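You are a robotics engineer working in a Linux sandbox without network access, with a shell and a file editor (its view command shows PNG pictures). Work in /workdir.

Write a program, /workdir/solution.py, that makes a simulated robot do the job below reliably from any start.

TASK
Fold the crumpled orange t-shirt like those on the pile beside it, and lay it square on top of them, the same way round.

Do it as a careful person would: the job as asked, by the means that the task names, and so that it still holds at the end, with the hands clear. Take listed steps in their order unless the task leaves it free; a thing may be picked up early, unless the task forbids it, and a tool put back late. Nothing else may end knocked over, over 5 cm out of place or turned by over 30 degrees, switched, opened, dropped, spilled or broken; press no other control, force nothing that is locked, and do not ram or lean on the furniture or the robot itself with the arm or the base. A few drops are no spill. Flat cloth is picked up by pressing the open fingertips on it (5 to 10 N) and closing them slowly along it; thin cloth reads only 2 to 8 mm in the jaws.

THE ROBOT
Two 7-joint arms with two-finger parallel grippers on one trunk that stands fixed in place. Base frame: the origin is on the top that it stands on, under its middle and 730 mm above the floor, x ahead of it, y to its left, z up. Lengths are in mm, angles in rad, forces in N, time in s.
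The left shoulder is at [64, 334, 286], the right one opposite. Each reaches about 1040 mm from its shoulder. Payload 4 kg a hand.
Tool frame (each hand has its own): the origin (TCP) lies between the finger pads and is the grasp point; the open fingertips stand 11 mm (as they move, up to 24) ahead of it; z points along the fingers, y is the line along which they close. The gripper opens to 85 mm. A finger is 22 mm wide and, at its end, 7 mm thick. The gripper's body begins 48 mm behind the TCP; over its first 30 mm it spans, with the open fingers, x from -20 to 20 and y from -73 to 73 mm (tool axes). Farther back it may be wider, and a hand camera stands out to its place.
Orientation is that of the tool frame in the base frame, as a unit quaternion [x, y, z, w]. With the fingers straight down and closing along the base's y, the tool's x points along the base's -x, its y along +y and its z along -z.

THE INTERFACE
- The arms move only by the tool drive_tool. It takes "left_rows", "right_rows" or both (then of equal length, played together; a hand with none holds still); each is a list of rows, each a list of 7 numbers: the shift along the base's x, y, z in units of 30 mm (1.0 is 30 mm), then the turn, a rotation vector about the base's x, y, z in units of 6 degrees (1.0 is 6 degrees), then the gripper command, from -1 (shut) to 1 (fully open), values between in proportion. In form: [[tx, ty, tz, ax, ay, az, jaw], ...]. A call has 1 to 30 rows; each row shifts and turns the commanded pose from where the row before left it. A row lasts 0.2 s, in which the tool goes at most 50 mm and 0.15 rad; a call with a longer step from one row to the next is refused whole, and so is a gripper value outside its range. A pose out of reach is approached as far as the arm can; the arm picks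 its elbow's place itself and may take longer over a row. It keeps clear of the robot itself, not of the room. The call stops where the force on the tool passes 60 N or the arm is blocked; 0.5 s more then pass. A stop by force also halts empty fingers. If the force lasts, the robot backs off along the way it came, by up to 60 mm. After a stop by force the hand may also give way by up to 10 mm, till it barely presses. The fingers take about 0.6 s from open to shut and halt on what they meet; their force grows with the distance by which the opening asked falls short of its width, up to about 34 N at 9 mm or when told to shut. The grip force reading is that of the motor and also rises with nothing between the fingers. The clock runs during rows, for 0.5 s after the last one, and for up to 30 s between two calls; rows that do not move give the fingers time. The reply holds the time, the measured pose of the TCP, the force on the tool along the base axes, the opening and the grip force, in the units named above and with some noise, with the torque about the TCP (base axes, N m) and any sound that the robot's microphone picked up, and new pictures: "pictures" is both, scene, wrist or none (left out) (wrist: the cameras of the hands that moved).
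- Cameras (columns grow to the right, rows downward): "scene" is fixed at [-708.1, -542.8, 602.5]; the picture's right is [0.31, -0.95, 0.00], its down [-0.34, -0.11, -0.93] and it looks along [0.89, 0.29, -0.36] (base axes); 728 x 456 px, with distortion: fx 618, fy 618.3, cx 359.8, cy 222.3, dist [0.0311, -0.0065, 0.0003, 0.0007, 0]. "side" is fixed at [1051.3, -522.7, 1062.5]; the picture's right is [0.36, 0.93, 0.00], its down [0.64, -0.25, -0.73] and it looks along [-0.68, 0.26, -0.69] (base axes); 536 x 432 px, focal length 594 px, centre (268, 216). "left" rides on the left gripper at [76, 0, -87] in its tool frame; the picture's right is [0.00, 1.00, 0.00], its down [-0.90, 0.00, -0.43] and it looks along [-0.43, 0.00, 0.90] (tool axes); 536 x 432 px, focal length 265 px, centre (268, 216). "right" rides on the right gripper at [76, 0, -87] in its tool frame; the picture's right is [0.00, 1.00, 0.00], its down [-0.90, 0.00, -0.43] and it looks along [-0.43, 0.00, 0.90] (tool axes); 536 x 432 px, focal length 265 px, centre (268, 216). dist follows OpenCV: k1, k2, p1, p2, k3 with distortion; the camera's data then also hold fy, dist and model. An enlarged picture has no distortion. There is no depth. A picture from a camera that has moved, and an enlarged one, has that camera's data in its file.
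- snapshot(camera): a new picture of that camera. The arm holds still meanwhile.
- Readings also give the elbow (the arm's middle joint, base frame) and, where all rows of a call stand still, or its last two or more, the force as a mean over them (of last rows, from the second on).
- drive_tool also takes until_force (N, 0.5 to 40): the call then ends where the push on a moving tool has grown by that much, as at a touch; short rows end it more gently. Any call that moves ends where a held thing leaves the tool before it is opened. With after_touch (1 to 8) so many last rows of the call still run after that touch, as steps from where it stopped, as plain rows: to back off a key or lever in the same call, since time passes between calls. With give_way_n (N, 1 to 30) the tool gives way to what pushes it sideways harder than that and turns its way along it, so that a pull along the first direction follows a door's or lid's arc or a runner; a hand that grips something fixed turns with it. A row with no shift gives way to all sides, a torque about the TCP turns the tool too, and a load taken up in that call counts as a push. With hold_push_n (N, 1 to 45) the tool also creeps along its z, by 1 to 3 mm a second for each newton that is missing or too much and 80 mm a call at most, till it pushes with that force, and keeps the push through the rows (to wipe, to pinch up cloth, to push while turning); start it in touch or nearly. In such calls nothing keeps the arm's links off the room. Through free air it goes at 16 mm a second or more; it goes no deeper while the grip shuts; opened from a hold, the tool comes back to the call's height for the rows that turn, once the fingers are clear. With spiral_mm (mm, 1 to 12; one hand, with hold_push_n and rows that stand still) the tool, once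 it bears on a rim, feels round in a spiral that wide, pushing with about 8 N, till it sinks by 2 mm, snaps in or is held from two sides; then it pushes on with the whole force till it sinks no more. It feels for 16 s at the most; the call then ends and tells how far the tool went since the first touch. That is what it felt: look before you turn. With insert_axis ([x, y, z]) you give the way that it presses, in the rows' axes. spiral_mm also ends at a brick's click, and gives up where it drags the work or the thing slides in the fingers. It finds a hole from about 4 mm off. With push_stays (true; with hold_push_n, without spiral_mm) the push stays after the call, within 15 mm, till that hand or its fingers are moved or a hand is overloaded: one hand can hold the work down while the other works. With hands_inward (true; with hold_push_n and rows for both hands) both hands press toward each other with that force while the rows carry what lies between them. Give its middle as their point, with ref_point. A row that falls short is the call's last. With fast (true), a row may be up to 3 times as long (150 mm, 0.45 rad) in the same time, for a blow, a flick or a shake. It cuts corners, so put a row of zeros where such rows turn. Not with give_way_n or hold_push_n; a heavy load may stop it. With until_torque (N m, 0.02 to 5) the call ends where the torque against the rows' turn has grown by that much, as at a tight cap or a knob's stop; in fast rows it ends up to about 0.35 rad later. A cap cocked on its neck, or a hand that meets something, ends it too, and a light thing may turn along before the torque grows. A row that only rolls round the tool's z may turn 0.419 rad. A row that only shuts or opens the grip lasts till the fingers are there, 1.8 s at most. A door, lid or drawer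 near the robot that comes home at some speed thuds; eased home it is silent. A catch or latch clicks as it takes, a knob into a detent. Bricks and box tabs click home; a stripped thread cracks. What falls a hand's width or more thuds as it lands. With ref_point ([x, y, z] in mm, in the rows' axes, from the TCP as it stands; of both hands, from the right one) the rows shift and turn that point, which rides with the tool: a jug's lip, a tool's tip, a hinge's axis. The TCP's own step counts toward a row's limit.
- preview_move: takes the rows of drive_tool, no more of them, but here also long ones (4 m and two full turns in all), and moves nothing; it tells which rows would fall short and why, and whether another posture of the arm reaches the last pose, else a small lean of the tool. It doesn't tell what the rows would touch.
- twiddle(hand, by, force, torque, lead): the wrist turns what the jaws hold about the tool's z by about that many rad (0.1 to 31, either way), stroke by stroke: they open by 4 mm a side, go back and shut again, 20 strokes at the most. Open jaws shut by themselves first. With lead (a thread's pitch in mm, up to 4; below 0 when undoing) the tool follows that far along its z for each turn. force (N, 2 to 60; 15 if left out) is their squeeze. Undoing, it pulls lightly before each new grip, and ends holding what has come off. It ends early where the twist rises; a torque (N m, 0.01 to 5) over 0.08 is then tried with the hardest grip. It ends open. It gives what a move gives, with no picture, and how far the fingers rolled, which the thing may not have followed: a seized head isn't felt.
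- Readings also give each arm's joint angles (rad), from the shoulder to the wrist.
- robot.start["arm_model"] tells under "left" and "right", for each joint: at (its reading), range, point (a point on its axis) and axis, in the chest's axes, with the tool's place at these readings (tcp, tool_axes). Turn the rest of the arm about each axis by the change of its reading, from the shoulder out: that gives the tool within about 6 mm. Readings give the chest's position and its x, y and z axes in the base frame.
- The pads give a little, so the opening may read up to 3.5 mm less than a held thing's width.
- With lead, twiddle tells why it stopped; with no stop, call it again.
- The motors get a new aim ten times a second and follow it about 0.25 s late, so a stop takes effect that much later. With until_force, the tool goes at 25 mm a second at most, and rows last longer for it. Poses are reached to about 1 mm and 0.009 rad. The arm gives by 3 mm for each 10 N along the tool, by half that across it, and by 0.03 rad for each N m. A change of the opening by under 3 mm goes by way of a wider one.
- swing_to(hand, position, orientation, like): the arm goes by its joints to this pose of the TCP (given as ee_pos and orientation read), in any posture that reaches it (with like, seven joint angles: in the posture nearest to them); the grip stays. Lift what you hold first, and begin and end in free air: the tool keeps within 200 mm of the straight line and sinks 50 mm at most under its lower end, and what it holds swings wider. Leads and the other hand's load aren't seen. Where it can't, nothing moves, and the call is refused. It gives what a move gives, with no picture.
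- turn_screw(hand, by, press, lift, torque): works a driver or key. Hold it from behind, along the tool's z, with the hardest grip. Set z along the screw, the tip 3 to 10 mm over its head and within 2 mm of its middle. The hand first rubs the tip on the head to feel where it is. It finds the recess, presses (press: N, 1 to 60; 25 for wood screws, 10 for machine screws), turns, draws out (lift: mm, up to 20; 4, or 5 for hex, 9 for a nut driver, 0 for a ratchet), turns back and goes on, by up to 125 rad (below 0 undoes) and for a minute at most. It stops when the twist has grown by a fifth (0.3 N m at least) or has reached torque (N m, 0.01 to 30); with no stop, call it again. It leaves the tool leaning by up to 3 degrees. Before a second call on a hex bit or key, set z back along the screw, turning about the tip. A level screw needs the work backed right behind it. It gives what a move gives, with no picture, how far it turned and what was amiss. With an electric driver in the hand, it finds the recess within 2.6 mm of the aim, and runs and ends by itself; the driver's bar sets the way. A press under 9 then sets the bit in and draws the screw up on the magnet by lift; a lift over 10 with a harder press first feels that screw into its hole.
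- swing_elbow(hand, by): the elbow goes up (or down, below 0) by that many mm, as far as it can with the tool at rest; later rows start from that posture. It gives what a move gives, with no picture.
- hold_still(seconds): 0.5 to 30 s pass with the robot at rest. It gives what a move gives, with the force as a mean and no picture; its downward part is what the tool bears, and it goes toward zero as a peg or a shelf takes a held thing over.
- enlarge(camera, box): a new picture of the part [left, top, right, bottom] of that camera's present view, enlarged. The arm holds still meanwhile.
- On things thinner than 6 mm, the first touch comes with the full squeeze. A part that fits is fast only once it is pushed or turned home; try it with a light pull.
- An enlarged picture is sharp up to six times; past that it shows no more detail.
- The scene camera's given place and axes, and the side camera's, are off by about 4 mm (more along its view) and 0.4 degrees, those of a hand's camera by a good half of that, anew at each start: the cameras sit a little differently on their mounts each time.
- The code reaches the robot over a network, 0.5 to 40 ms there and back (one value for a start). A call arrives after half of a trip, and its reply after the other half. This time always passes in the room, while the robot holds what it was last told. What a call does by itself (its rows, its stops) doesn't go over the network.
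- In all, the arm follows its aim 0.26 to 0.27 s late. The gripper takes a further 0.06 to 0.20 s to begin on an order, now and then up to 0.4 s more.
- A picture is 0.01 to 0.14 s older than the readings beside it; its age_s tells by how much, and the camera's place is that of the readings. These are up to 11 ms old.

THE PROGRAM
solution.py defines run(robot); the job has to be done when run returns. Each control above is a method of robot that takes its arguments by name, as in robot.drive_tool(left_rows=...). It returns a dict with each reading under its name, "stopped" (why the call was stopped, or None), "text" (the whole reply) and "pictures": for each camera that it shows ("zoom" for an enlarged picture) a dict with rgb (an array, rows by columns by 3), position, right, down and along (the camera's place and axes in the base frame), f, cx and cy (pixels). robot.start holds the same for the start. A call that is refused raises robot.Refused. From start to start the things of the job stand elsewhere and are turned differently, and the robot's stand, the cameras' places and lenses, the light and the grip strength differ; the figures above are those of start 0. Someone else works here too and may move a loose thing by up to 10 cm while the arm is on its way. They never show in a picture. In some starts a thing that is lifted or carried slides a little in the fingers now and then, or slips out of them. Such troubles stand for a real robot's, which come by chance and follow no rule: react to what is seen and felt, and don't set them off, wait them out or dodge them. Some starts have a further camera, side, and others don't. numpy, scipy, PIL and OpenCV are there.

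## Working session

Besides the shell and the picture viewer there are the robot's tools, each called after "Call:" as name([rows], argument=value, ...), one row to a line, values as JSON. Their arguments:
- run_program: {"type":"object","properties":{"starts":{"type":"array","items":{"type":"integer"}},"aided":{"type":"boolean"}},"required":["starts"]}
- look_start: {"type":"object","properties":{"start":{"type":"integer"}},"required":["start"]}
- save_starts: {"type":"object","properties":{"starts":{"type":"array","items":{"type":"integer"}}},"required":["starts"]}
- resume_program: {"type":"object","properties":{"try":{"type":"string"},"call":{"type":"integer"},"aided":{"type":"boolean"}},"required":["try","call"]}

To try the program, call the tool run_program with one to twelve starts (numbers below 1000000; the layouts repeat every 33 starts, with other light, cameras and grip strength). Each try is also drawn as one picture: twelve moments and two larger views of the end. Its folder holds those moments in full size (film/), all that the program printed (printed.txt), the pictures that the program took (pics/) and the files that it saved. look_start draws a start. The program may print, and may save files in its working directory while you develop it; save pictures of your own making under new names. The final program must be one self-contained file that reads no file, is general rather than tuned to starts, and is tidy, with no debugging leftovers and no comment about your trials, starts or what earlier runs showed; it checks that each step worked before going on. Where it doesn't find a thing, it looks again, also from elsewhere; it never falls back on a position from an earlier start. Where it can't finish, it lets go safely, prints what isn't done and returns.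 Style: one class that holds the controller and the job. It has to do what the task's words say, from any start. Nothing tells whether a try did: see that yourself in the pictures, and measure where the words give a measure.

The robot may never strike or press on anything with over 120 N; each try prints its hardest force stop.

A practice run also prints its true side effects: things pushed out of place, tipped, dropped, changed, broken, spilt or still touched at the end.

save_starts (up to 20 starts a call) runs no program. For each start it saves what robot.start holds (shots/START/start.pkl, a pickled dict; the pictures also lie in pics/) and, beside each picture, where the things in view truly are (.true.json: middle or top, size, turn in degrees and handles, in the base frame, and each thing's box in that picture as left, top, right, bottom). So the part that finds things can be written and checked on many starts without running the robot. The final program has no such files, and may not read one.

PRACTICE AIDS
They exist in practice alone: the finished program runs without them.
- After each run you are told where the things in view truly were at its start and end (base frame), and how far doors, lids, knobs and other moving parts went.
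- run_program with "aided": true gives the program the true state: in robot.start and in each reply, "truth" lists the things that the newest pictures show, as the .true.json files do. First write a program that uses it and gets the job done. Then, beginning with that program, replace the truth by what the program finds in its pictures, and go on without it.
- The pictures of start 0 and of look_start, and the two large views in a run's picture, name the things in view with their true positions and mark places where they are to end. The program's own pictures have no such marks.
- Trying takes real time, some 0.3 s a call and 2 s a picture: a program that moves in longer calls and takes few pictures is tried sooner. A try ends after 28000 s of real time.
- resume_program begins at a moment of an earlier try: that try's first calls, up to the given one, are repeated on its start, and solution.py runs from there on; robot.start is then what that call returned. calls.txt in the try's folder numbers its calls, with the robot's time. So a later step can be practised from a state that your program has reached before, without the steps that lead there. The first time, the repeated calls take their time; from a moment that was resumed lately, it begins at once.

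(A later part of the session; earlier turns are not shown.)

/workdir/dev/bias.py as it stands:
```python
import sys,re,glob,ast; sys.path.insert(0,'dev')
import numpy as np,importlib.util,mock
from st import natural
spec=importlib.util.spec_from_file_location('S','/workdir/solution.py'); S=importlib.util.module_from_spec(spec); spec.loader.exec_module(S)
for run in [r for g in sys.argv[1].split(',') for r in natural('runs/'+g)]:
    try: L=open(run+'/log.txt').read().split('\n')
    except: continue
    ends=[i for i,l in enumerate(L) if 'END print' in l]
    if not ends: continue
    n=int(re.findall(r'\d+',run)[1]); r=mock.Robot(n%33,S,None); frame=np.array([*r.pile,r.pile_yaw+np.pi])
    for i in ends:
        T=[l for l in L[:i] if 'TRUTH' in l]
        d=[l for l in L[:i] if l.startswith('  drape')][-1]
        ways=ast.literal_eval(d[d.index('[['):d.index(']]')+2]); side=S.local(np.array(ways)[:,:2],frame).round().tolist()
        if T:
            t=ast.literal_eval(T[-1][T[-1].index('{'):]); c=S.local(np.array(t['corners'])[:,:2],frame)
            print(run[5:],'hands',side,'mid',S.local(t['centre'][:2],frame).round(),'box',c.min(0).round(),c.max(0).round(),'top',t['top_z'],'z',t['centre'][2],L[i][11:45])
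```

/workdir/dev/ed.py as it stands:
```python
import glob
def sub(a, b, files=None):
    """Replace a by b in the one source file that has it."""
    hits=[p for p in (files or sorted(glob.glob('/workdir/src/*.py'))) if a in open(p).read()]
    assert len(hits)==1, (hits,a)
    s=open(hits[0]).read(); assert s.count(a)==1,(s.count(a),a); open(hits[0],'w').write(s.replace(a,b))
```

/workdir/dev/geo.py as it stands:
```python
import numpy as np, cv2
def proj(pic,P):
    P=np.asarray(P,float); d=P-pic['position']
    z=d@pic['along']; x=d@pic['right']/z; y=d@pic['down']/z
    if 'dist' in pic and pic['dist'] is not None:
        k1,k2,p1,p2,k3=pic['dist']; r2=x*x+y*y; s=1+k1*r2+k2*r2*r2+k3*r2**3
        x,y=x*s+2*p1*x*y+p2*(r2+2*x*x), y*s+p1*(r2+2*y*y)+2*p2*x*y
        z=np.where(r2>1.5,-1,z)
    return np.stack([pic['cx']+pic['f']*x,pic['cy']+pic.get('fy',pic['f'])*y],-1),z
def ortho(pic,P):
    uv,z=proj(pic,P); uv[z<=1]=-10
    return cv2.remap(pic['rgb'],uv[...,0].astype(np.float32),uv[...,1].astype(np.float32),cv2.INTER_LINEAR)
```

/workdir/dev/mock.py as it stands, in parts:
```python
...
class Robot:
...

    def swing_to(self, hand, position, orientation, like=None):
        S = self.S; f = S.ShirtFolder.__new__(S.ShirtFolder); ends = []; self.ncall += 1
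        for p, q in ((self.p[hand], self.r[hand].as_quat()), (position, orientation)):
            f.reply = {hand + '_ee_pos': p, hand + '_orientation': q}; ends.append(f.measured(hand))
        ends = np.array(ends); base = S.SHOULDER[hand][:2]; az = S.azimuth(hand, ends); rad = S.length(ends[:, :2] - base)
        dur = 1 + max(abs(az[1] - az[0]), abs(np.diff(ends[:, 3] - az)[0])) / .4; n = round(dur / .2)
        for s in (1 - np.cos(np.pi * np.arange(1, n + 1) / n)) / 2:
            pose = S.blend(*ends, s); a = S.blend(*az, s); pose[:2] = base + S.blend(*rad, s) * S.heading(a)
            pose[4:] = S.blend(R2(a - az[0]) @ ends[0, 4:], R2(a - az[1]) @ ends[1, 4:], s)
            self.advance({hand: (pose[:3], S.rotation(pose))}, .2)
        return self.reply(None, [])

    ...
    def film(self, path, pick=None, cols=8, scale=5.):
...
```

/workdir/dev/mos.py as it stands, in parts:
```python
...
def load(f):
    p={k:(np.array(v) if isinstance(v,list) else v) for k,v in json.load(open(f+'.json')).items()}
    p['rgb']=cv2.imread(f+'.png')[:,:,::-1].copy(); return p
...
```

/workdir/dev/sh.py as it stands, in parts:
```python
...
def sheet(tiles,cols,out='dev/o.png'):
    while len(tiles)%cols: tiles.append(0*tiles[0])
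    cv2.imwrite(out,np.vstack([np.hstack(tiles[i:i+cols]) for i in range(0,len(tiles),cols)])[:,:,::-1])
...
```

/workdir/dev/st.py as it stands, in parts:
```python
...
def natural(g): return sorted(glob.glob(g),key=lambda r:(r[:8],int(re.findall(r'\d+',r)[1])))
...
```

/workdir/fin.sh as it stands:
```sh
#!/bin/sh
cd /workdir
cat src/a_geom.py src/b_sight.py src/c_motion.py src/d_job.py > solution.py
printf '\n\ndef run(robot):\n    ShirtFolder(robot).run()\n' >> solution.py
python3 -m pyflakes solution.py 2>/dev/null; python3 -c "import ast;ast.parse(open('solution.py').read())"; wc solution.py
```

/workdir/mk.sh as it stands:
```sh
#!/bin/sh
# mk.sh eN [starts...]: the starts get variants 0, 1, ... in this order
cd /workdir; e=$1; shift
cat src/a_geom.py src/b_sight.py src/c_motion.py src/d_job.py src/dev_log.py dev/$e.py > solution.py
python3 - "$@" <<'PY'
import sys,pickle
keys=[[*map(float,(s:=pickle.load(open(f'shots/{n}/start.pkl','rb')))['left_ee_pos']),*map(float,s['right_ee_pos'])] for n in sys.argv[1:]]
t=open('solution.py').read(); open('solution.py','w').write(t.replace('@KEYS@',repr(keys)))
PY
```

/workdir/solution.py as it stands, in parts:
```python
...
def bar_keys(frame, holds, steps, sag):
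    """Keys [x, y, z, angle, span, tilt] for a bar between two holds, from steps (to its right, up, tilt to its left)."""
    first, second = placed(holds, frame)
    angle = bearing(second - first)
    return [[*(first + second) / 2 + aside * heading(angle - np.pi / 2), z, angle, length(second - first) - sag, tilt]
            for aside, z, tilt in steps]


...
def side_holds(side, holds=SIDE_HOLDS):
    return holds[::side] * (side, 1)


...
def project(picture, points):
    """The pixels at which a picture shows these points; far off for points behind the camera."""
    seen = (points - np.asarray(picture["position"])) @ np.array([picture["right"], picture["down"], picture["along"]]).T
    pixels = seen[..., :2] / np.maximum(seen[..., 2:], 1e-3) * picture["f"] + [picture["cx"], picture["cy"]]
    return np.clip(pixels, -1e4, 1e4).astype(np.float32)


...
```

```bash
cd /workdir && sed -i "s/    ways=ast.literal_eval.*/    side=S.local(np.array(ast.literal_eval(d[d.index('[['):d.index(']]')+2]))[:,:2],frame).round().tolist() if '[[' in d else None/" dev/bias.py && python3 dev/bias.py '01[5-9]_*,02*_*'
```

```text
015_start1 hands None mid [ 6. -8.] box [-103. -121.] [112. 118.] top 105.0 z 72.0  [-4. -3.] 0.13 out 49.0 abcdn [[-
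015_start2 hands None mid [ 10. -41.] box [-104. -171.] [107. 100.] top 102.0 z 73.0  [ 6. 12.] -0.01 out 47.0 abcdn [[
015_start3 hands None mid [ 16. -11.] box [ -88. -118.] [113. 107.] top 107.0 z 76.0  [2. 3.] 0.08 out 21.0 abcdn [[-48
015_start4 hands None mid [  4. -18.] box [-103. -125.] [107.  96.] top 108.0 z 77.0  [2. 8.] 0.04 out 36.0 abcdn [[-36
015_start6 hands None mid [ 10. -41.] box [-101. -175.] [104. 110.] top 99.0 z 73.0  [ 9. 13.] -0.02 out 50.0 abcdn [[
015_start17 hands None mid [-5. -8.] box [-111. -122.] [104. 109.] top 106.0 z 75.0  [14. 11.] -0.03 out 28.0 abcdn [[
015_start23 hands None mid [  3. -22.] box [-100. -114.] [111.  93.] top 112.0 z 80.0  [10. -5.] -0.0 out 40.0 abcdn [[-
016_start1 hands None mid [-4. -1.] box [-118. -119.] [121. 110.] top 105.0 z 76.0  [-8. 17.] 0.06 out 20.0 abcdn [[-
016_start2 hands None mid [ -2. -31.] box [-113. -137.] [112. 105.] top 103.0 z 76.0  [ 18. -27.] 0.0 out 22.0 abcdn [[
016_start6 hands None mid [  2. -18.] box [-105. -121.] [113. 111.] top 111.0 z 75.0  [10. -2.] -0.03 out 21.0 abcdn [[
016_start9 hands None mid [ 1. -8.] box [ -97. -119.] [112. 109.] top 103.0 z 76.0  [ 9. 16.] -0.01 out 8.0 abcdn [[-
016_start11 hands None mid [  9. -18.] box [-100. -125.] [110. 127.] top 108.0 z 75.0  [  6. -17.] -0.0 out 24.0 abcdn [
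016_start13 hands None mid [  9. -15.] box [-101. -129.] [125. 102.] top 97.0 z 71.0  [ 1. 14.] 0.05 out 22.0 abcdn [[-
016_start19 hands None mid [  3. -18.] box [-103. -132.] [129. 102.] top 105.0 z 75.0  [ 7. -4.] 0.13 out 29.0 abcdn [[-
017_start3 hands [[-96.0, 98.0], [-97.0, -102.0]] mid [ 22. -18.] box [ -93. -113.] [145. 104.] top 101.0 z 68.0  [ 1. 19.] 0.05 out 14.0 abcdn [[-
017_start3 hands [[-76.0, 98.0], [-77.0, -92.0]] mid [ 31. -11.] box [ -78. -129.] [131. 124.] top 100.0 z 67.0  [-1. 27.] 0.05 out 11.0 abcdn [[1
017_start14 hands [[-103.0, 96.0], [-105.0, -100.0]] mid [ 0. -8.] box [-100. -121.] [105. 108.] top 114.0 z 75.0  [ 5. 18.] 0.04 out 3.0 abcdn [[-2
017_start14 hands [[-83.0, 96.0], [-85.0, -90.0]] mid [11. -2.] box [ -92. -110.] [112. 112.] top 112.0 z 74.0  [-2. 26.] 0.03 out 17.0 abcdn [[-
017_start15 hands [[-100.0, 97.0], [-101.0, -99.0]] mid [12. -5.] box [ -93. -108.] [122. 107.] top 107.0 z 73.0  [-3. 19.] 0.15 out 19.0 abcdn [[-
017_start15 hands [[-80.0, 97.0], [-80.0, -89.0]] mid [18. -3.] box [ -92. -115.] [123. 107.] top 101.0 z 75.0  [-7. 23.] 0.06 out 15.0 abcdn [[-
017_start16 hands [[-106.0, 96.0], [-105.0, -99.0]] mid [-2. -8.] box [-101. -116.] [105. 109.] top 111.0 z 77.0  [ 1. 19.] 0.01 out 6.0 abcdn [[-5
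017_start16 hands [[-86.0, 97.0], [-85.0, -89.0]] mid [10.  0.] box [ -88. -101.] [102. 119.] top 114.0 z 76.0  [-2. 30.] 0.01 out 9.0 abcdn [[-4
017_start17 hands [[-106.0, 102.0], [-106.0, -95.0]] mid [-4.  1.] box [-104. -110.] [ 97. 117.] top 117.0 z 76.0  [10. 23.] -0.02 out 6.0 abcdn [[-
017_start17 hands [[-86.0, 102.0], [-86.0, -85.0]] mid [6. 5.] box [ -89. -104.] [109. 121.] top 111.0 z 76.0  [-7. 31.] 0.03 out 13.0 abcdn [[-
017_start20 hands [[-104.0, 92.0], [-104.0, -96.0]] mid [ 5. -2.] box [-105.  -99.] [109. 127.] top 117.0 z 76.0  [-19.  18.] 0.02 out 18.0 abcdn [
017_start20 hands [[-84.0, 92.0], [-84.0, -86.0]] mid [ -9. -35.] box [-103. -139.] [ 80. 127.] top 130.0 z 79.0  [23. 20.] -0.11 out 44.0 abcdn [[
017_start21 hands [[-102.0, 92.0], [-102.0, -95.0]] mid [ 2. -4.] box [-103. -112.] [105. 108.] top 115.0 z 77.0  [-21.  20.] 0.03 out 6.0 abcdn [[
017_start23 hands [[-103.0, 64.0], [-104.0, -109.0]] mid [  5. -23.] box [ -96. -121.] [114. 122.] top 109.0 z 76.0  [ 2. -8.] 0.03 out 12.0 abcdn [[-
017_start23 hands [[-103.0, 64.0], [-104.0, -109.0]] mid [  5. -23.] box [ -96. -121.] [114. 122.] top 109.0 z 76.0  [ 2. -9.] 0.03 out 13.0 abcdn [[-
017_start23 hands [[-103.0, 64.0], [-104.0, -109.0]] mid [  5. -23.] box [ -96. -121.] [114. 122.] top 109.0 z 76.0  [ 1. -8.] 0.03 out 11.0 abcdn [[-
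017_start23 hands [[-103.0, 64.0], [-104.0, -109.0]] mid [  5. -23.] box [ -96. -121.] [114. 122.] top 109.0 z 76.0  [ 0. -8.] 0.04 out 11.0 abcdn [[-
017_start25 hands [[-106.0, 88.0], [-106.0, -100.0]] mid [ -3. -13.] box [-102. -121.] [ 94. 114.] top 107.0 z 76.0  [13.  3.] -0.07 out 17.0 abcdn [[
017_start25 hands [[-86.0, 88.0], [-86.0, -90.0]] mid [10.  1.] box [ -83. -114.] [104. 114.] top 105.0 z 77.0  [ 5. 18.] 0.02 out 2.0 abcdn [[-3
017_start29 hands [[-103.0, 59.0], [-102.0, -109.0]] mid [  7. -24.] box [ -89. -130.] [125. 114.] top 104.0 z 76.0  [  1. -22.] 0.03 out 21.0 abcdn [
017_start29 hands [[-83.0, 60.0], [-82.0, -99.0]] mid [ 10. -14.] box [ -78. -120.] [114. 124.] top 104.0 z 76.0  [-1. -9.] 0.08 out 13.0 abcdn [[-
018_start0 hands [[-99.0, 79.0], [-100.0, -93.0]] mid [  5. -10.] box [ -95. -119.] [102. 129.] top 117.0 z 75.0  [12.  2.] -0.03 out 7.0 abcdn [[-
018_start17 hands [[-106.0, 65.0], [-106.0, -100.0]] mid [ 0. -5.] box [-108. -116.] [106. 108.] top 118.0 z 77.0  [33. 10.] 0.03 out 15.0 abcdn [[-
018_start24 hands [[-102.0, 69.0], [-102.0, -104.0]] mid [  1. -19.] box [-105. -130.] [ 94. 109.] top 114.0 z 75.0  [12. -8.] 0.03 out 13.0 abcdn [[-
018_start27 hands [[-102.0, 90.0], [-102.0, -101.0]] mid [-2.  1.] box [-103. -110.] [ 76. 123.] top 123.0 z 77.0  [16. 18.] -0.03 out 5.0 abcdn [[-
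018_start33 hands [[-101.0, 70.0], [-102.0, -113.0]] mid [  4. -22.] box [-104. -136.] [105. 112.] top 97.0 z 75.0  [ 27. -15.] 0.04 out 11.0 abcdn [
018_start34 hands [[-102.0, 93.0], [-102.0, -95.0]] mid [8. 4.] box [-105. -113.] [129. 116.] top 103.0 z 76.0  [-8. 24.] 0.15 out 22.0 abcdn [[-
018_start50 hands [[-102.0, 79.0], [-103.0, -85.0]] mid [5. 6.] box [ -98. -101.] [123. 123.] top 107.0 z 76.0  [31. 17.] 0.06 out 19.0 abcdn [[-
018_start62 hands [[-102.0, 67.0], [-103.0, -100.0]] mid [  4. -18.] box [ -97. -142.] [ 84. 139.] top 106.0 z 77.0  [-3. -9.] -0.01 out 27.0 abcdn [[
018_start70 hands [[-104.0, 90.0], [-104.0, -96.0]] mid [ 1. -1.] box [-104. -115.] [111. 123.] top 104.0 z 75.0  [ 3. 18.] 0.01 out 5.0 abcdn [[-7
019_start100 hands [[-104.0, 97.0], [-103.0, -93.0]] mid [ 8. 14.] box [ -99. -112.] [133. 120.] top 104.0 z 77.0  [10. 28.] 0.07 out 21.0 abcdn [[-
019_start101 hands [[-102.0, 96.0], [-102.0, -99.0]] mid [ 6. -2.] box [ -96. -109.] [114. 112.] top 115.0 z 76.0  [ 5. 18.] -0.02 out 18.0 abcdn [[
019_start102 hands [[-101.0, 101.0], [-102.0, -97.0]] mid [12. -4.] box [-103. -116.] [131. 109.] top 98.0 z 73.0  [ 1. 20.] 0.07 out 24.0 abcdn [[-
019_start104 hands [[-99.0, 97.0], [-100.0, -95.0]] mid [ 4. -1.] box [-100. -113.] [118. 115.] top 111.0 z 75.0  [ 2. 24.] 0.03 out 8.0 abcdn [[-5
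019_start108 hands [[-105.0, 92.0], [-104.0, -96.0]] mid [ 2. -2.] box [-112. -106.] [ 97. 125.] top 109.0 z 76.0  [ 3. 18.] 0.05 out 10.0 abcdn [[-
019_start110 hands [[-106.0, 83.0], [-104.0, -106.0]] mid [ 4. -6.] box [-103. -115.] [110. 111.] top 100.0 z 74.0  [-5. 15.] 0.05 out 17.0 abcdn [[-
019_start118 hands [[-105.0, 96.0], [-105.0, -96.0]] mid [ 6. -3.] box [-104. -102.] [119. 108.] top 101.0 z 74.0  [-0. 22.] 0.08 out 15.0 abcdn [[-
019_start120 hands [[-102.0, 89.0], [-103.0, -98.0]] mid [10. -6.] box [ -96. -107.] [109. 122.] top 107.0 z 75.0  [ 3. 13.] 0.01 out 21.0 abcdn [[-
019_start123 hands [[-102.0, 102.0], [-102.0, -106.0]] mid [ 5. -7.] box [-100. -118.] [108. 122.] top 97.0 z 73.0  [-16.  29.] 0.04 out 8.0 abcdn [[
019_start126 hands [[-103.0, 88.0], [-103.0, -101.0]] mid [ 4. -3.] box [ -94. -117.] [121. 115.] top 107.0 z 76.0  [-1. 16.] 0.01 out 24.0 abcdn [[-
025_start172 hands [[-104.0, 93.0], [-104.0, -101.0]] mid [-21. -10.] box [-132. -113.] [109. 110.] top 103.0 z 74.0  [-19.   7.] -0.14 out 17.0 abcdn 
025_start205 hands [[-96.0, 87.0], [-100.0, -93.0]] mid [-15.  -3.] box [-130. -121.] [119. 126.] top 101.0 z 74.0  [3. 9.] -0.17 out 27.0 abcdn [[-8
025_start238 hands [[-105.0, 93.0], [-103.0, -96.0]] mid [-14. -12.] box [-132. -110.] [113. 127.] top 111.0 z 74.0  [-32.   0.] -0.13 out 19.0 abcdn 
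025_start238 hands [[-105.0, 93.0], [-103.0, -96.0]] mid [-14. -12.] box [-132. -110.] [113. 127.] top 111.0 z 74.0  [-32.   1.] -0.12 out 19.0 abcdn 
027_start304 hands [[-100.0, 80.0], [-102.0, -101.0]] mid [-15. -15.] box [-130. -119.] [111. 125.] top 102.0 z 74.0  [-24.  -3.] -0.07 out 20.0 abcdn 
027_start337 hands [[-103.0, 65.0], [-104.0, -101.0]] mid [-15. -12.] box [-131. -142.] [ 85. 142.] top 97.0 z 74.0  [-10. -17.] -0.16 out 25.0 abcdn 
```

```bash
cd /workdir && ls runs/022_start160/film | head -20; python3 - <<'PY'
import cv2
a=cv2.imread('/workdir/runs/022_start169/film.png'); print(a.shape)
PY
```

```text
00_0s.png
01_16s.png
02_22s.png
03_34s.png
04_45s.png
05_57s.png
06_63s.png
07_77s.png
08_92s.png
09_105s.png
10_111s.png
11_119s.png
(1000, 1280, 3)
```

View /workdir/runs/022_start169/film.png

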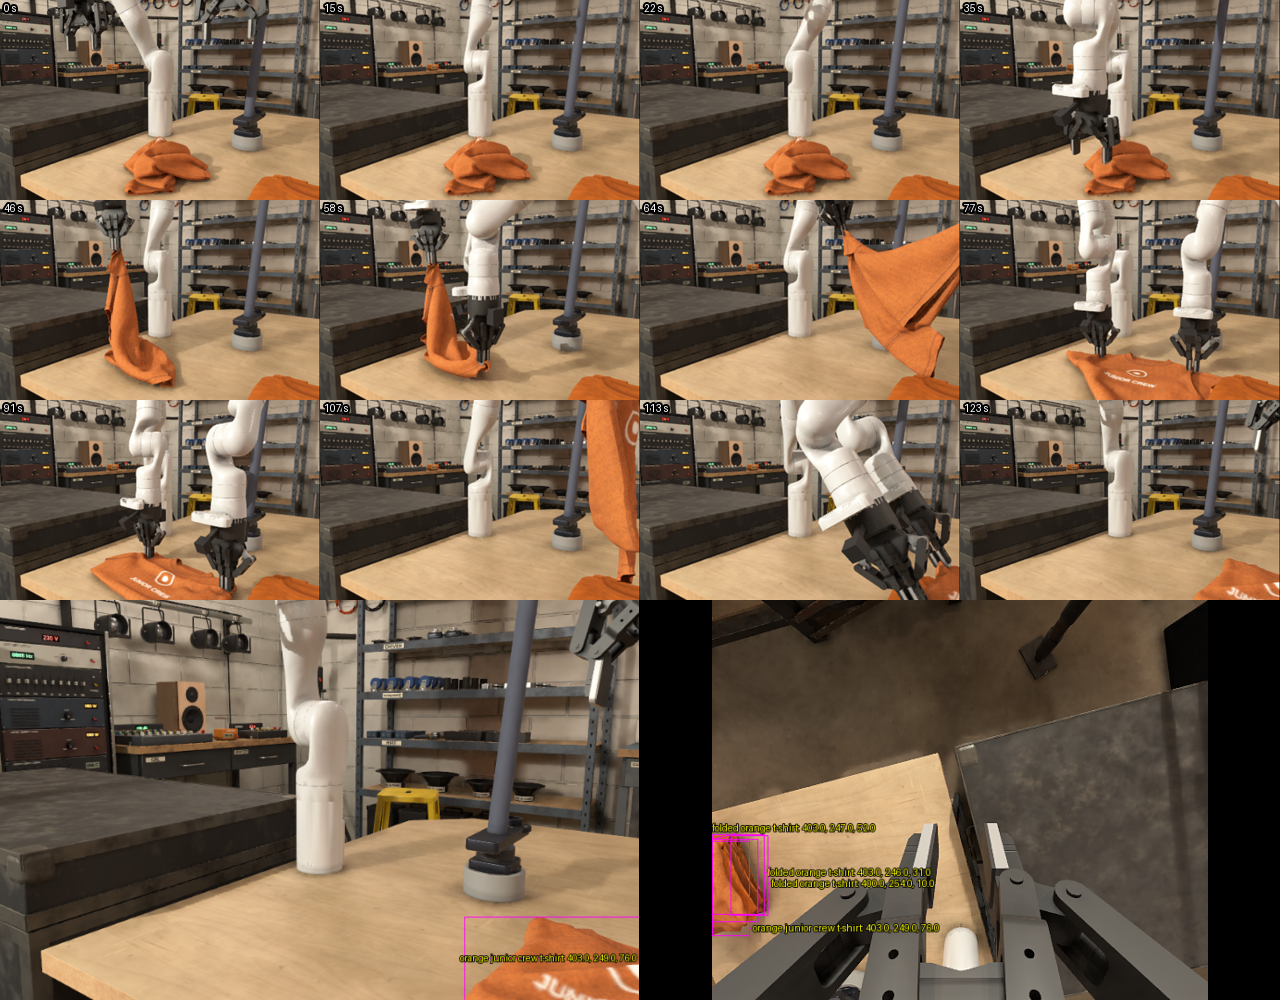

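```bash
cd /workdir && cat > dev/sidev.py <<'PY'
import sys,glob,re; sys.path.insert(0,'dev')
import numpy as np,cv2,importlib.util
from st import natural,sheet
from mos import load
import mock
spec=importlib.util.spec_from_file_location('S','/workdir/solution.py'); S=importlib.util.module_from_spec(spec); spec.loader.exec_module(S)
tiles=[]
for run in [r for g in sys.argv[1].split(',') for r in natural('runs/'+g)]:
    n=int(re.findall(r'\d+',run)[1]); r=mock.Robot(n%33,S,None)
    for cam in ('scene','side'):
        fs=sorted(glob.glob(run+'/pics/*_%s.png'%cam))
        if len(fs)<2: continue
        p=load(fs[-1][:-4]); c=np.array([*r.pile,55.]); u,v=S.project(p,c); k=p['f']/np.linalg.norm(c-p['position']); w=200*k
        if not(0<u<p['rgb'].shape[1] and 0<v<p['rgb'].shape[0]): continue
        M=np.array([[2*w/310,0,u-w],[0,2*w/310,v-w*0.75]])
        a=cv2.warpAffine(np.ascontiguousarray(p['rgb']).astype(np.uint8),M,(310,232),flags=cv2.WARP_INVERSE_MAP|cv2.INTER_CUBIC)
        cv2.putText(a,'%s %s'%(run[14:],cam),(4,16),0,.55,(0,255,0),1); tiles.append(a)
sheet(tiles[:16],4)
PY
python3 dev/sidev.py '019_*'
```

```text
(no output)
```

View /workdir/dev/o.png

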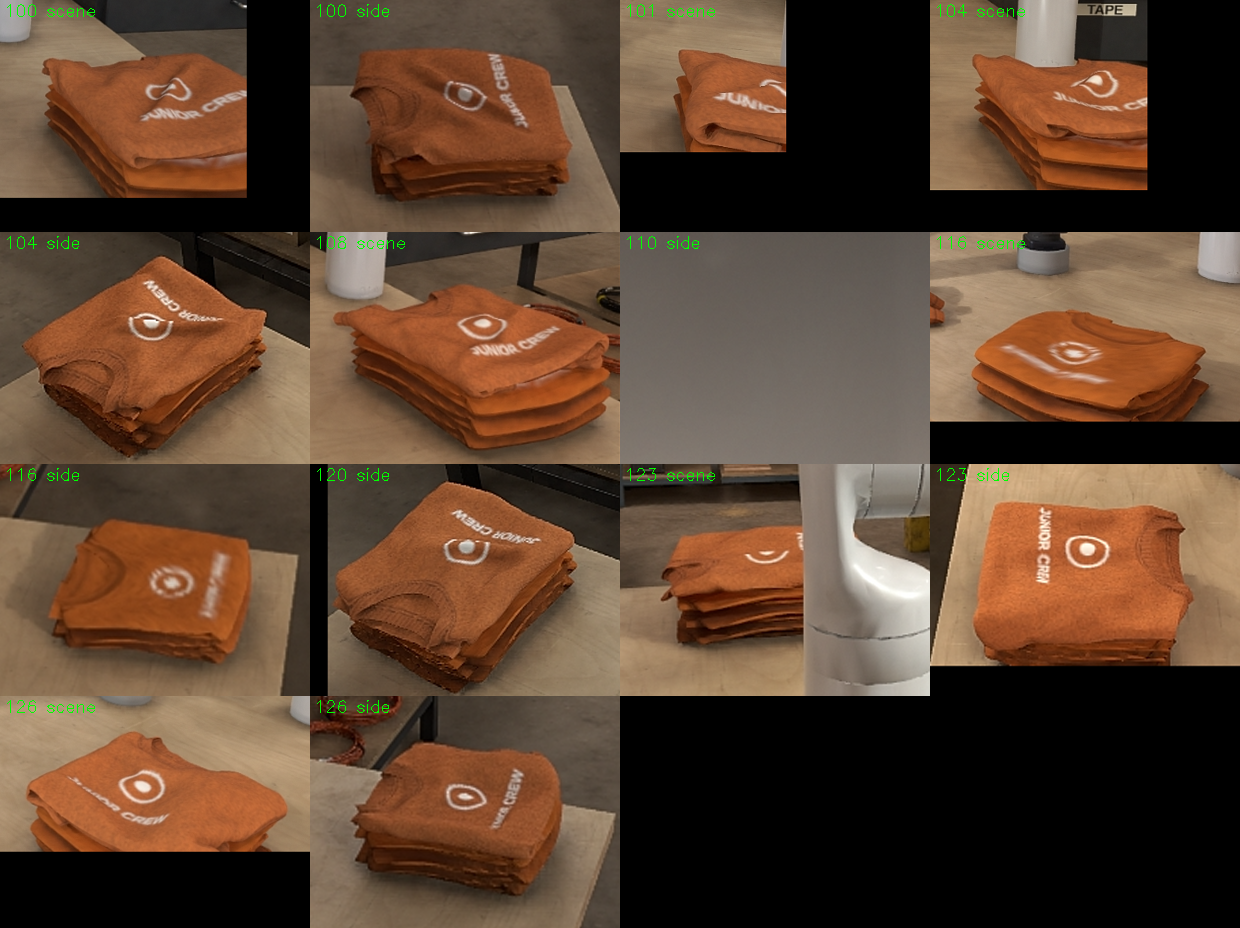

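```bash
cd /workdir && python3 - <<'PY'
import sys; sys.path.insert(0,'dev')
from ed import sub
sub('SIDE_STEPS = np.array([(-50, 410, 0), (-243, 199, 0), (-130, 122, 0.6), (-65, 50, 0.6), (-5, 36, 0.6)])','SIDE_STEPS = np.array([(-46, 410, 0), (-239, 199, 0), (-126, 122, 0.6), (-61, 50, 0.6), (-1, 36, 0.6)])')
PY
python3 - <<'PY'
import numpy as np,importlib.util,subprocess
subprocess.run('./mk.sh e14',shell=True)
spec=importlib.util.spec_from_file_location('S','/workdir/solution.py'); S=importlib.util.module_from_spec(spec); spec.loader.exec_module(S)
f=np.array([0,0,np.pi/2])
for side in (1,-1):
    k=S.bar_keys(f,S.side_holds(side),S.SIDE_STEPS,5); print(side,np.round(k)[:,:3].tolist())
PY
timeout 500 python3 dev/ri.py 7 4 0 | tail -12
```

```text
1 [[60.0, -16.0, 410.0], [-133.0, -16.0, 199.0], [-20.0, -16.0, 122.0], [45.0, -16.0, 50.0], [105.0, -16.0, 36.0]]
-1 [[-60.0, -16.0, 410.0], [133.0, -16.0, 199.0], [20.0, -16.0, 122.0], [-45.0, -16.0, 50.0], [-105.0, -16.0, 36.0]]
['pick_up', 'spread', 'halve', 'lay_on_pile']
start 7: t=103 awake=68 calls=38 wall=25 {} [(43, (24, 69), 0.29, 148), (39, (54, 70), 0.08, 189), (5, (34, 17), 0.91, 80)]
['pick_up', 'spread', 'halve', 'lay_on_pile']
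start 4: t=94 awake=66 calls=35 wall=13 {(1, 23): -24, (2, 23): -23} [(10, (24, 23), 0.53, 136), (29, (63, 61), 0.08, 198), (27, (12, 43), 0.64, 257)]
['pick_up', 'spread', 'halve', 'lay_on_pile']
start 0: t=93 awake=66 calls=36 wall=13 {} [(22, (24, 23), 0.61, 64), (24, (45, 70), 0.56, 132), (30, (64, 19), 0.6, 224)]
```

```bash
cd /workdir && ./fin.sh && cp -r src old/src030
```

```text
 1191  8043 64482 solution.py
```

Call:
run_program(starts=[370,206,207,208,209,210,211,212,213,214,215,216])

```text
start 370: the program ran to its end; ended at 190 s after 56 calls; force stops 0; side effects: none; picture: runs/030_start370/film.png
truly, at the start (base frame, mm): orange junior crew t-shirt middle [195.0, 169.0, 26.0], its own corners (two of the hem, then the upper outer ends) [[144.0, 138.0, 6.0], [163.0, 188.0, 2.0], [209.0, 137.0, 1.0], [173.0, 313.0, 7.0]], the middle of its top edge [229.0, 212.0, 2.0], 20% lying open
truly, at the end (base frame, mm): orange junior crew t-shirt middle [-125.0, 212.0, 75.0], its own corners (two of the hem, then the upper outer ends) [[-60.0, 105.0, 64.0], [-104.0, 126.0, 64.0], [-123.0, 181.0, 63.0], [-165.0, 195.0, 82.0]], the middle of its top edge [-134.0, 102.0, 69.0], 28% lying open; folded orange t-shirt middle [-148.0, 203.0, 52.0], turned -180.0 degrees; folded orange t-shirt middle [-146.0, 203.0, 31.0], turned -179.0 degrees; folded orange t-shirt middle [-154.0, 200.0, 10.0], turned 179.0 degrees
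Going on from a new look: an arm fell short of its aim

start 206: the program ran to its end; ended at 124 s after 41 calls; force stops 0; side effects: none; picture: runs/030_start206/film.png
truly, at the start (base frame, mm): orange junior crew t-shirt middle [365.0, -78.0, 26.0], its own corners (two of the hem, then the upper outer ends) [[367.0, -18.0, 6.0], [398.0, -62.0, 2.0], [330.0, -73.0, 1.0], [498.0, -137.0, 7.0]], the middle of its top edge [383.0, -130.0, 2.0], 20% lying open; folded orange t-shirt middle [403.0, 248.0, 52.0], turned 90.0 degrees; folded orange t-shirt middle [403.0, 246.0, 31.0], turned 91.0 degrees; folded orange t-shirt middle [400.0, 254.0, 10.0], turned 89.0 degrees
truly, at the end (base frame, mm): orange junior crew t-shirt middle [407.0, 241.0, 75.0], its own corners (two of the hem, then the upper outer ends) [[281.0, 181.0, 74.0], [305.0, 249.0, 64.0], [406.0, 211.0, 63.0], [365.0, 265.0, 72.0]], the middle of its top edge [293.0, 232.0, 69.0], 29% lying open; folded orange t-shirt middle [403.0, 248.0, 52.0], turned 90.0 degrees; folded orange t-shirt middle [403.0, 246.0, 31.0], turned 91.0 degrees; folded orange t-shirt middle [400.0, 254.0, 10.0], turned 89.0 degrees

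start 207: the program ran to its end; ended at 128 s after 41 calls; force stops 0; side effects: none; picture: runs/030_start207/film.png
truly, at the start (base frame, mm): orange junior crew t-shirt middle [369.0, -88.0, 26.0], its own corners (two of the hem, then the upper outer ends) [[328.0, -45.0, 6.0], [381.0, -52.0, 2.0], [341.0, -109.0, 1.0], [505.0, -36.0, 7.0]], the middle of its top edge [419.0, -112.0, 2.0], 20% lying open; folded orange t-shirt middle [403.0, 248.0, 52.0], turned 90.0 degrees; folded orange t-shirt middle [403.0, 246.0, 31.0], turned 91.0 degrees; folded orange t-shirt middle [400.0, 254.0, 10.0], turned 89.0 degrees
truly, at the end (base frame, mm): orange junior crew t-shirt middle [406.0, 248.0, 76.0], its own corners (two of the hem, then the upper outer ends) [[303.0, 208.0, 66.0], [316.0, 261.0, 64.0], [388.0, 210.0, 63.0], [364.0, 296.0, 77.0]], the middle of its top edge [284.0, 237.0, 62.0], 27% lying open; folded orange t-shirt middle [403.0, 248.0, 52.0], turned 90.0 degrees; folded orange t-shirt middle [403.0, 246.0, 31.0], turned 91.0 degrees; folded orange t-shirt middle [400.0, 254.0, 10.0], turned 89.0 degrees

start 208: the program ran to its end; ended at 120 s after 40 calls; force stops 0; side effects: none; picture: runs/030_start208/film.png
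truly, at the start (base frame, mm): orange junior crew t-shirt middle [412.0, -115.0, 26.0], its own corners (two of the hem, then the upper outer ends) [[396.0, -58.0, 6.0], [439.0, -89.0, 2.0], [378.0, -121.0, 1.0], [558.0, -131.0, 7.0]], the middle of its top edge [446.0, -159.0, 2.0], 20% lying open; folded orange t-shirt middle [403.0, 247.0, 52.0], turned 90.0 degrees; folded orange t-shirt middle [403.0, 246.0, 31.0], turned 91.0 degrees; folded orange t-shirt middle [400.0, 254.0, 10.0], turned 89.0 degrees
truly, at the end (base frame, mm): orange junior crew t-shirt middle [408.0, 245.0, 77.0], its own corners (two of the hem, then the upper outer ends) [[296.0, 207.0, 73.0], [309.0, 261.0, 64.0], [394.0, 227.0, 63.0], [378.0, 286.0, 77.0]], the middle of its top edge [290.0, 237.0, 70.0], 27% lying open; folded orange t-shirt middle [403.0, 247.0, 52.0], turned 90.0 degrees; folded orange t-shirt middle [403.0, 246.0, 31.0], turned 91.0 degrees; folded orange t-shirt middle [400.0, 254.0, 10.0], turned 89.0 degrees

start 209: the program ran to its end; ended at 124 s after 41 calls; force stops 0; side effects: none; picture: runs/030_start209/film.png
truly, at the start (base frame, mm): orange junior crew t-shirt middle [444.0, -104.0, 26.0], its own corners (two of the hem, then the upper outer ends) [[445.0, -45.0, 6.0], [477.0, -87.0, 2.0], [409.0, -100.0, 1.0], [578.0, -161.0, 7.0]], the middle of its top edge [463.0, -156.0, 2.0], 20% lying open; folded orange t-shirt middle [503.0, 248.0, 52.0], turned 90.0 degrees; folded orange t-shirt middle [503.0, 246.0, 31.0], turned 91.0 degrees; folded orange t-shirt middle [500.0, 254.0, 10.0], turned 89.0 degrees
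truly, at the end (base frame, mm): orange junior crew t-shirt middle [506.0, 252.0, 76.0], its own corners (two of the hem, then the upper outer ends) [[396.0, 184.0, 72.0], [418.0, 258.0, 64.0], [467.0, 239.0, 63.0], [500.0, 285.0, 83.0]], the middle of its top edge [387.0, 238.0, 66.0], 29% lying open; folded orange t-shirt middle [503.0, 248.0, 52.0], turned 90.0 degrees; folded orange t-shirt middle [503.0, 246.0, 31.0], turned 91.0 degrees; folded orange t-shirt middle [500.0, 254.0, 10.0], turned 89.0 degrees

start 210: the program ran to its end; ended at 126 s after 41 calls; force stops 0; side effects: none; picture: runs/030_start210/film.png
truly, at the start (base frame, mm): orange junior crew t-shirt middle [330.0, -20.0, 26.0], its own corners (two of the hem, then the upper outer ends) [[305.0, 34.0, 6.0], [353.0, 10.0, 2.0], [297.0, -31.0, 1.0], [476.0, -14.0, 7.0]], the middle of its top edge [370.0, -59.0, 2.0], 20% lying open; folded orange t-shirt middle [403.0, 247.0, 52.0], turned 90.0 degrees; folded orange t-shirt middle [403.0, 246.0, 31.0], turned 91.0 degrees; folded orange t-shirt middle [400.0, 254.0, 10.0], turned 89.0 degrees
truly, at the end (base frame, mm): orange junior crew t-shirt middle [408.0, 249.0, 74.0], its own corners (two of the hem, then the upper outer ends) [[282.0, 185.0, 62.0], [320.0, 256.0, 64.0], [404.0, 226.0, 63.0], [386.0, 298.0, 75.0]], the middle of its top edge [290.0, 233.0, 66.0], 29% lying open; folded orange t-shirt middle [403.0, 247.0, 52.0], turned 90.0 degrees; folded orange t-shirt middle [403.0, 246.0, 31.0], turned 91.0 degrees; folded orange t-shirt middle [400.0, 254.0, 10.0], turned 89.0 degrees

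start 211: the program ran to its end; ended at 124 s after 39 calls; force stops 0; side effects: none; picture: runs/030_start211/film.png
truly, at the start (base frame, mm): orange junior crew t-shirt middle [588.0, -502.0, 26.0], its own corners (two of the hem, then the upper outer ends) [[613.0, -448.0, 6.0], [625.0, -500.0, 2.0], [558.0, -484.0, 1.0], [687.0, -609.0, 7.0]], the middle of its top edge [584.0, -557.0, 2.0], 20% lying open
truly, at the end (base frame, mm): orange junior crew t-shirt middle [829.0, -252.0, 74.0], its own corners (two of the hem, then the upper outer ends) [[707.0, -213.0, 64.0], [786.0, -200.0, 64.0], [808.0, -232.0, 63.0], [826.0, -199.0, 79.0]], the middle of its top edge [729.0, -181.0, 64.0], 30% lying open; folded orange t-shirt middle [814.0, -251.0, 52.0], turned 45.0 degrees; folded orange t-shirt middle [813.0, -252.0, 31.0], turned 46.0 degrees

start 212: the program ran to its end; ended at 121 s after 40 calls; force stops 0; side effects: none; picture: runs/030_start212/film.png
truly, at the start (base frame, mm): orange junior crew t-shirt middle [377.0, -93.0, 26.0], its own corners (two of the hem, then the upper outer ends) [[365.0, -35.0, 6.0], [406.0, -69.0, 2.0], [343.0, -97.0, 1.0], [521.0, -119.0, 7.0]], the middle of its top edge [407.0, -140.0, 2.0], 21% lying open; folded orange t-shirt middle [403.0, 247.0, 52.0], turned 90.0 degrees; folded orange t-shirt middle [403.0, 246.0, 31.0], turned 91.0 degrees; folded orange t-shirt middle [400.0, 254.0, 10.0], turned 89.0 degrees
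truly, at the end (base frame, mm): orange junior crew t-shirt middle [417.0, 247.0, 75.0], its own corners (two of the hem, then the upper outer ends) [[299.0, 200.0, 65.0], [329.0, 256.0, 64.0], [410.0, 221.0, 63.0], [439.0, 243.0, 81.0]], the middle of its top edge [294.0, 240.0, 67.0], 29% lying open; folded orange t-shirt middle [403.0, 247.0, 52.0], turned 90.0 degrees; folded orange t-shirt middle [403.0, 246.0, 31.0], turned 91.0 degrees; folded orange t-shirt middle [400.0, 254.0, 10.0], turned 89.0 degrees

start 213: the program ran to its end; ended at 126 s after 39 calls; force stops 0; side effects: none; picture: runs/030_start213/film.png
truly, at the start (base frame, mm): orange junior crew t-shirt middle [482.0, -549.0, 26.0], its own corners (two of the hem, then the upper outer ends) [[493.0, -490.0, 6.0], [518.0, -538.0, 2.0], [449.0, -538.0, 1.0], [604.0, -629.0, 7.0]], the middle of its top edge [492.0, -603.0, 2.0], 20% lying open
truly, at the end (base frame, mm): orange junior crew t-shirt middle [760.0, -329.0, 79.0], its own corners (two of the hem, then the upper outer ends) [[651.0, -292.0, 70.0], [688.0, -295.0, 64.0], [734.0, -307.0, 63.0], [762.0, -292.0, 87.0]], the middle of its top edge [699.0, -288.0, 77.0], 26% lying open; folded orange t-shirt middle [743.0, -322.0, 52.0], turned 45.0 degrees; folded orange t-shirt middle [742.0, -323.0, 31.0], turned 46.0 degrees

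start 214: the program ran to its end; ended at 122 s after 41 calls; force stops 0; side effects: none; picture: runs/030_start214/film.png
truly, at the start (base frame, mm): orange junior crew t-shirt middle [392.0, -112.0, 26.0], its own corners (two of the hem, then the upper outer ends) [[384.0, -53.0, 6.0], [423.0, -90.0, 2.0], [357.0, -112.0, 1.0], [533.0, -149.0, 7.0]], the middle of its top edge [418.0, -160.0, 2.0], 20% lying open; folded orange t-shirt middle [403.0, 247.0, 52.0], turned 90.0 degrees; folded orange t-shirt middle [403.0, 246.0, 31.0], turned 91.0 degrees; folded orange t-shirt middle [400.0, 254.0, 10.0], turned 89.0 degrees
truly, at the end (base frame, mm): orange junior crew t-shirt middle [416.0, 229.0, 74.0], its own corners (two of the hem, then the upper outer ends) [[305.0, 187.0, 64.0], [332.0, 230.0, 64.0], [411.0, 201.0, 63.0], [381.0, 276.0, 73.0]], the middle of its top edge [291.0, 221.0, 65.0], 29% lying open; folded orange t-shirt middle [403.0, 247.0, 52.0], turned 90.0 degrees; folded orange t-shirt middle [403.0, 246.0, 31.0], turned 91.0 degrees; folded orange t-shirt middle [400.0, 254.0, 10.0], turned 89.0 degrees

start 215: the program ran to its end; ended at 158 s after 46 calls; force stops 0; side effects: none; picture: runs/030_start215/film.png
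truly, at the start (base frame, mm): orange junior crew t-shirt middle [233.0, -340.0, 26.0], its own corners (two of the hem, then the upper outer ends) [[254.0, -284.0, 6.0], [270.0, -336.0, 2.0], [202.0, -324.0, 1.0], [340.0, -440.0, 7.0]], the middle of its top edge [233.0, -395.0, 2.0], 20% lying open; folded orange t-shirt middle [496.0, -75.0, 52.0], turned 45.0 degrees; folded orange t-shirt middle [495.0, -76.0, 31.0], turned 46.0 degrees; folded orange t-shirt middle [498.0, -68.0, 10.0], turned 44.0 degrees
truly, at the end (base frame, mm): orange junior crew t-shirt middle [506.0, -79.0, 73.0], its own corners (two of the hem, then the upper outer ends) [[375.0, -13.0, 61.0], [443.0, 12.0, 64.0], [507.0, -79.0, 63.0], [544.0, -20.0, 76.0]], the middle of its top edge [411.0, -26.0, 75.0], 29% lying open; folded orange t-shirt middle [496.0, -72.0, 52.0], turned 43.0 degrees; folded orange t-shirt middle [495.0, -75.0, 31.0], turned 46.0 degrees; folded orange t-shirt middle [498.0, -68.0, 10.0], turned 44.0 degrees

start 216: the program ran to its end; ended at 130 s after 44 calls; force stops 0; side effects: none; picture: runs/030_start216/film.png
truly, at the start (base frame, mm): orange junior crew t-shirt middle [260.0, -95.0, 26.0], its own corners (two of the hem, then the upper outer ends) [[246.0, -37.0, 6.0], [288.0, -69.0, 2.0], [226.0, -99.0, 1.0], [405.0, -114.0, 7.0]], the middle of its top edge [292.0, -140.0, 2.0], 20% lying open; folded orange t-shirt middle [303.0, 248.0, 52.0], turned 90.0 degrees; folded orange t-shirt middle [303.0, 246.0, 31.0], turned 91.0 degrees; folded orange t-shirt middle [300.0, 254.0, 10.0], turned 89.0 degrees
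truly, at the end (base frame, mm): orange junior crew t-shirt middle [322.0, 256.0, 76.0], its own corners (two of the hem, then the upper outer ends) [[225.0, 229.0, 64.0], [259.0, 246.0, 64.0], [305.0, 236.0, 63.0], [340.0, 213.0, 73.0]], the middle of its top edge [197.0, 237.0, 64.0], 29% lying open; folded orange t-shirt middle [303.0, 247.0, 52.0], turned 90.0 degrees; folded orange t-shirt middle [303.0, 246.0, 31.0], turned 91.0 degrees; folded orange t-shirt middle [300.0, 254.0, 10.0], turned 89.0 degrees
```

```bash
cd /workdir && python3 dev/end.py '030_*' && cat runs/030_start370/calls.txt | tail -32 && cmp solution.py runs/030_start370/solution.py && echo same
```

```text
25 86.9 s drive_tool
26 89.0 s drive_tool
27 92.0 s drive_tool
28 96.1 s drive_tool
29 98.3 s drive_tool
30 101.8 s drive_tool
31 105.1 s drive_tool
32 106.4 s drive_tool
33 109.5 s drive_tool
34 111.7 s swing_elbow
35 115.9 s drive_tool
36 118.1 s swing_elbow
37 121.1 s drive_tool
38 122.2 s hold_still
39 127.1 s drive_tool
40 131.6 s drive_tool
41 138.2 s swing_to
42 141.2 s drive_tool
43 144.9 s swing_to
44 158.8 s drive_tool
45 160.1 s swing_elbow
46 163.3 s drive_tool
47 164.7 s drive_tool
48 167.8 s drive_tool
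49 171.1 s drive_tool
50 173.4 s swing_elbow
51 176.2 s drive_tool
52 178.3 s swing_elbow
53 181.1 s drive_tool
54 183.9 s drive_tool
55 186.9 s drive_tool
56 189.6 s swing_to
same
```

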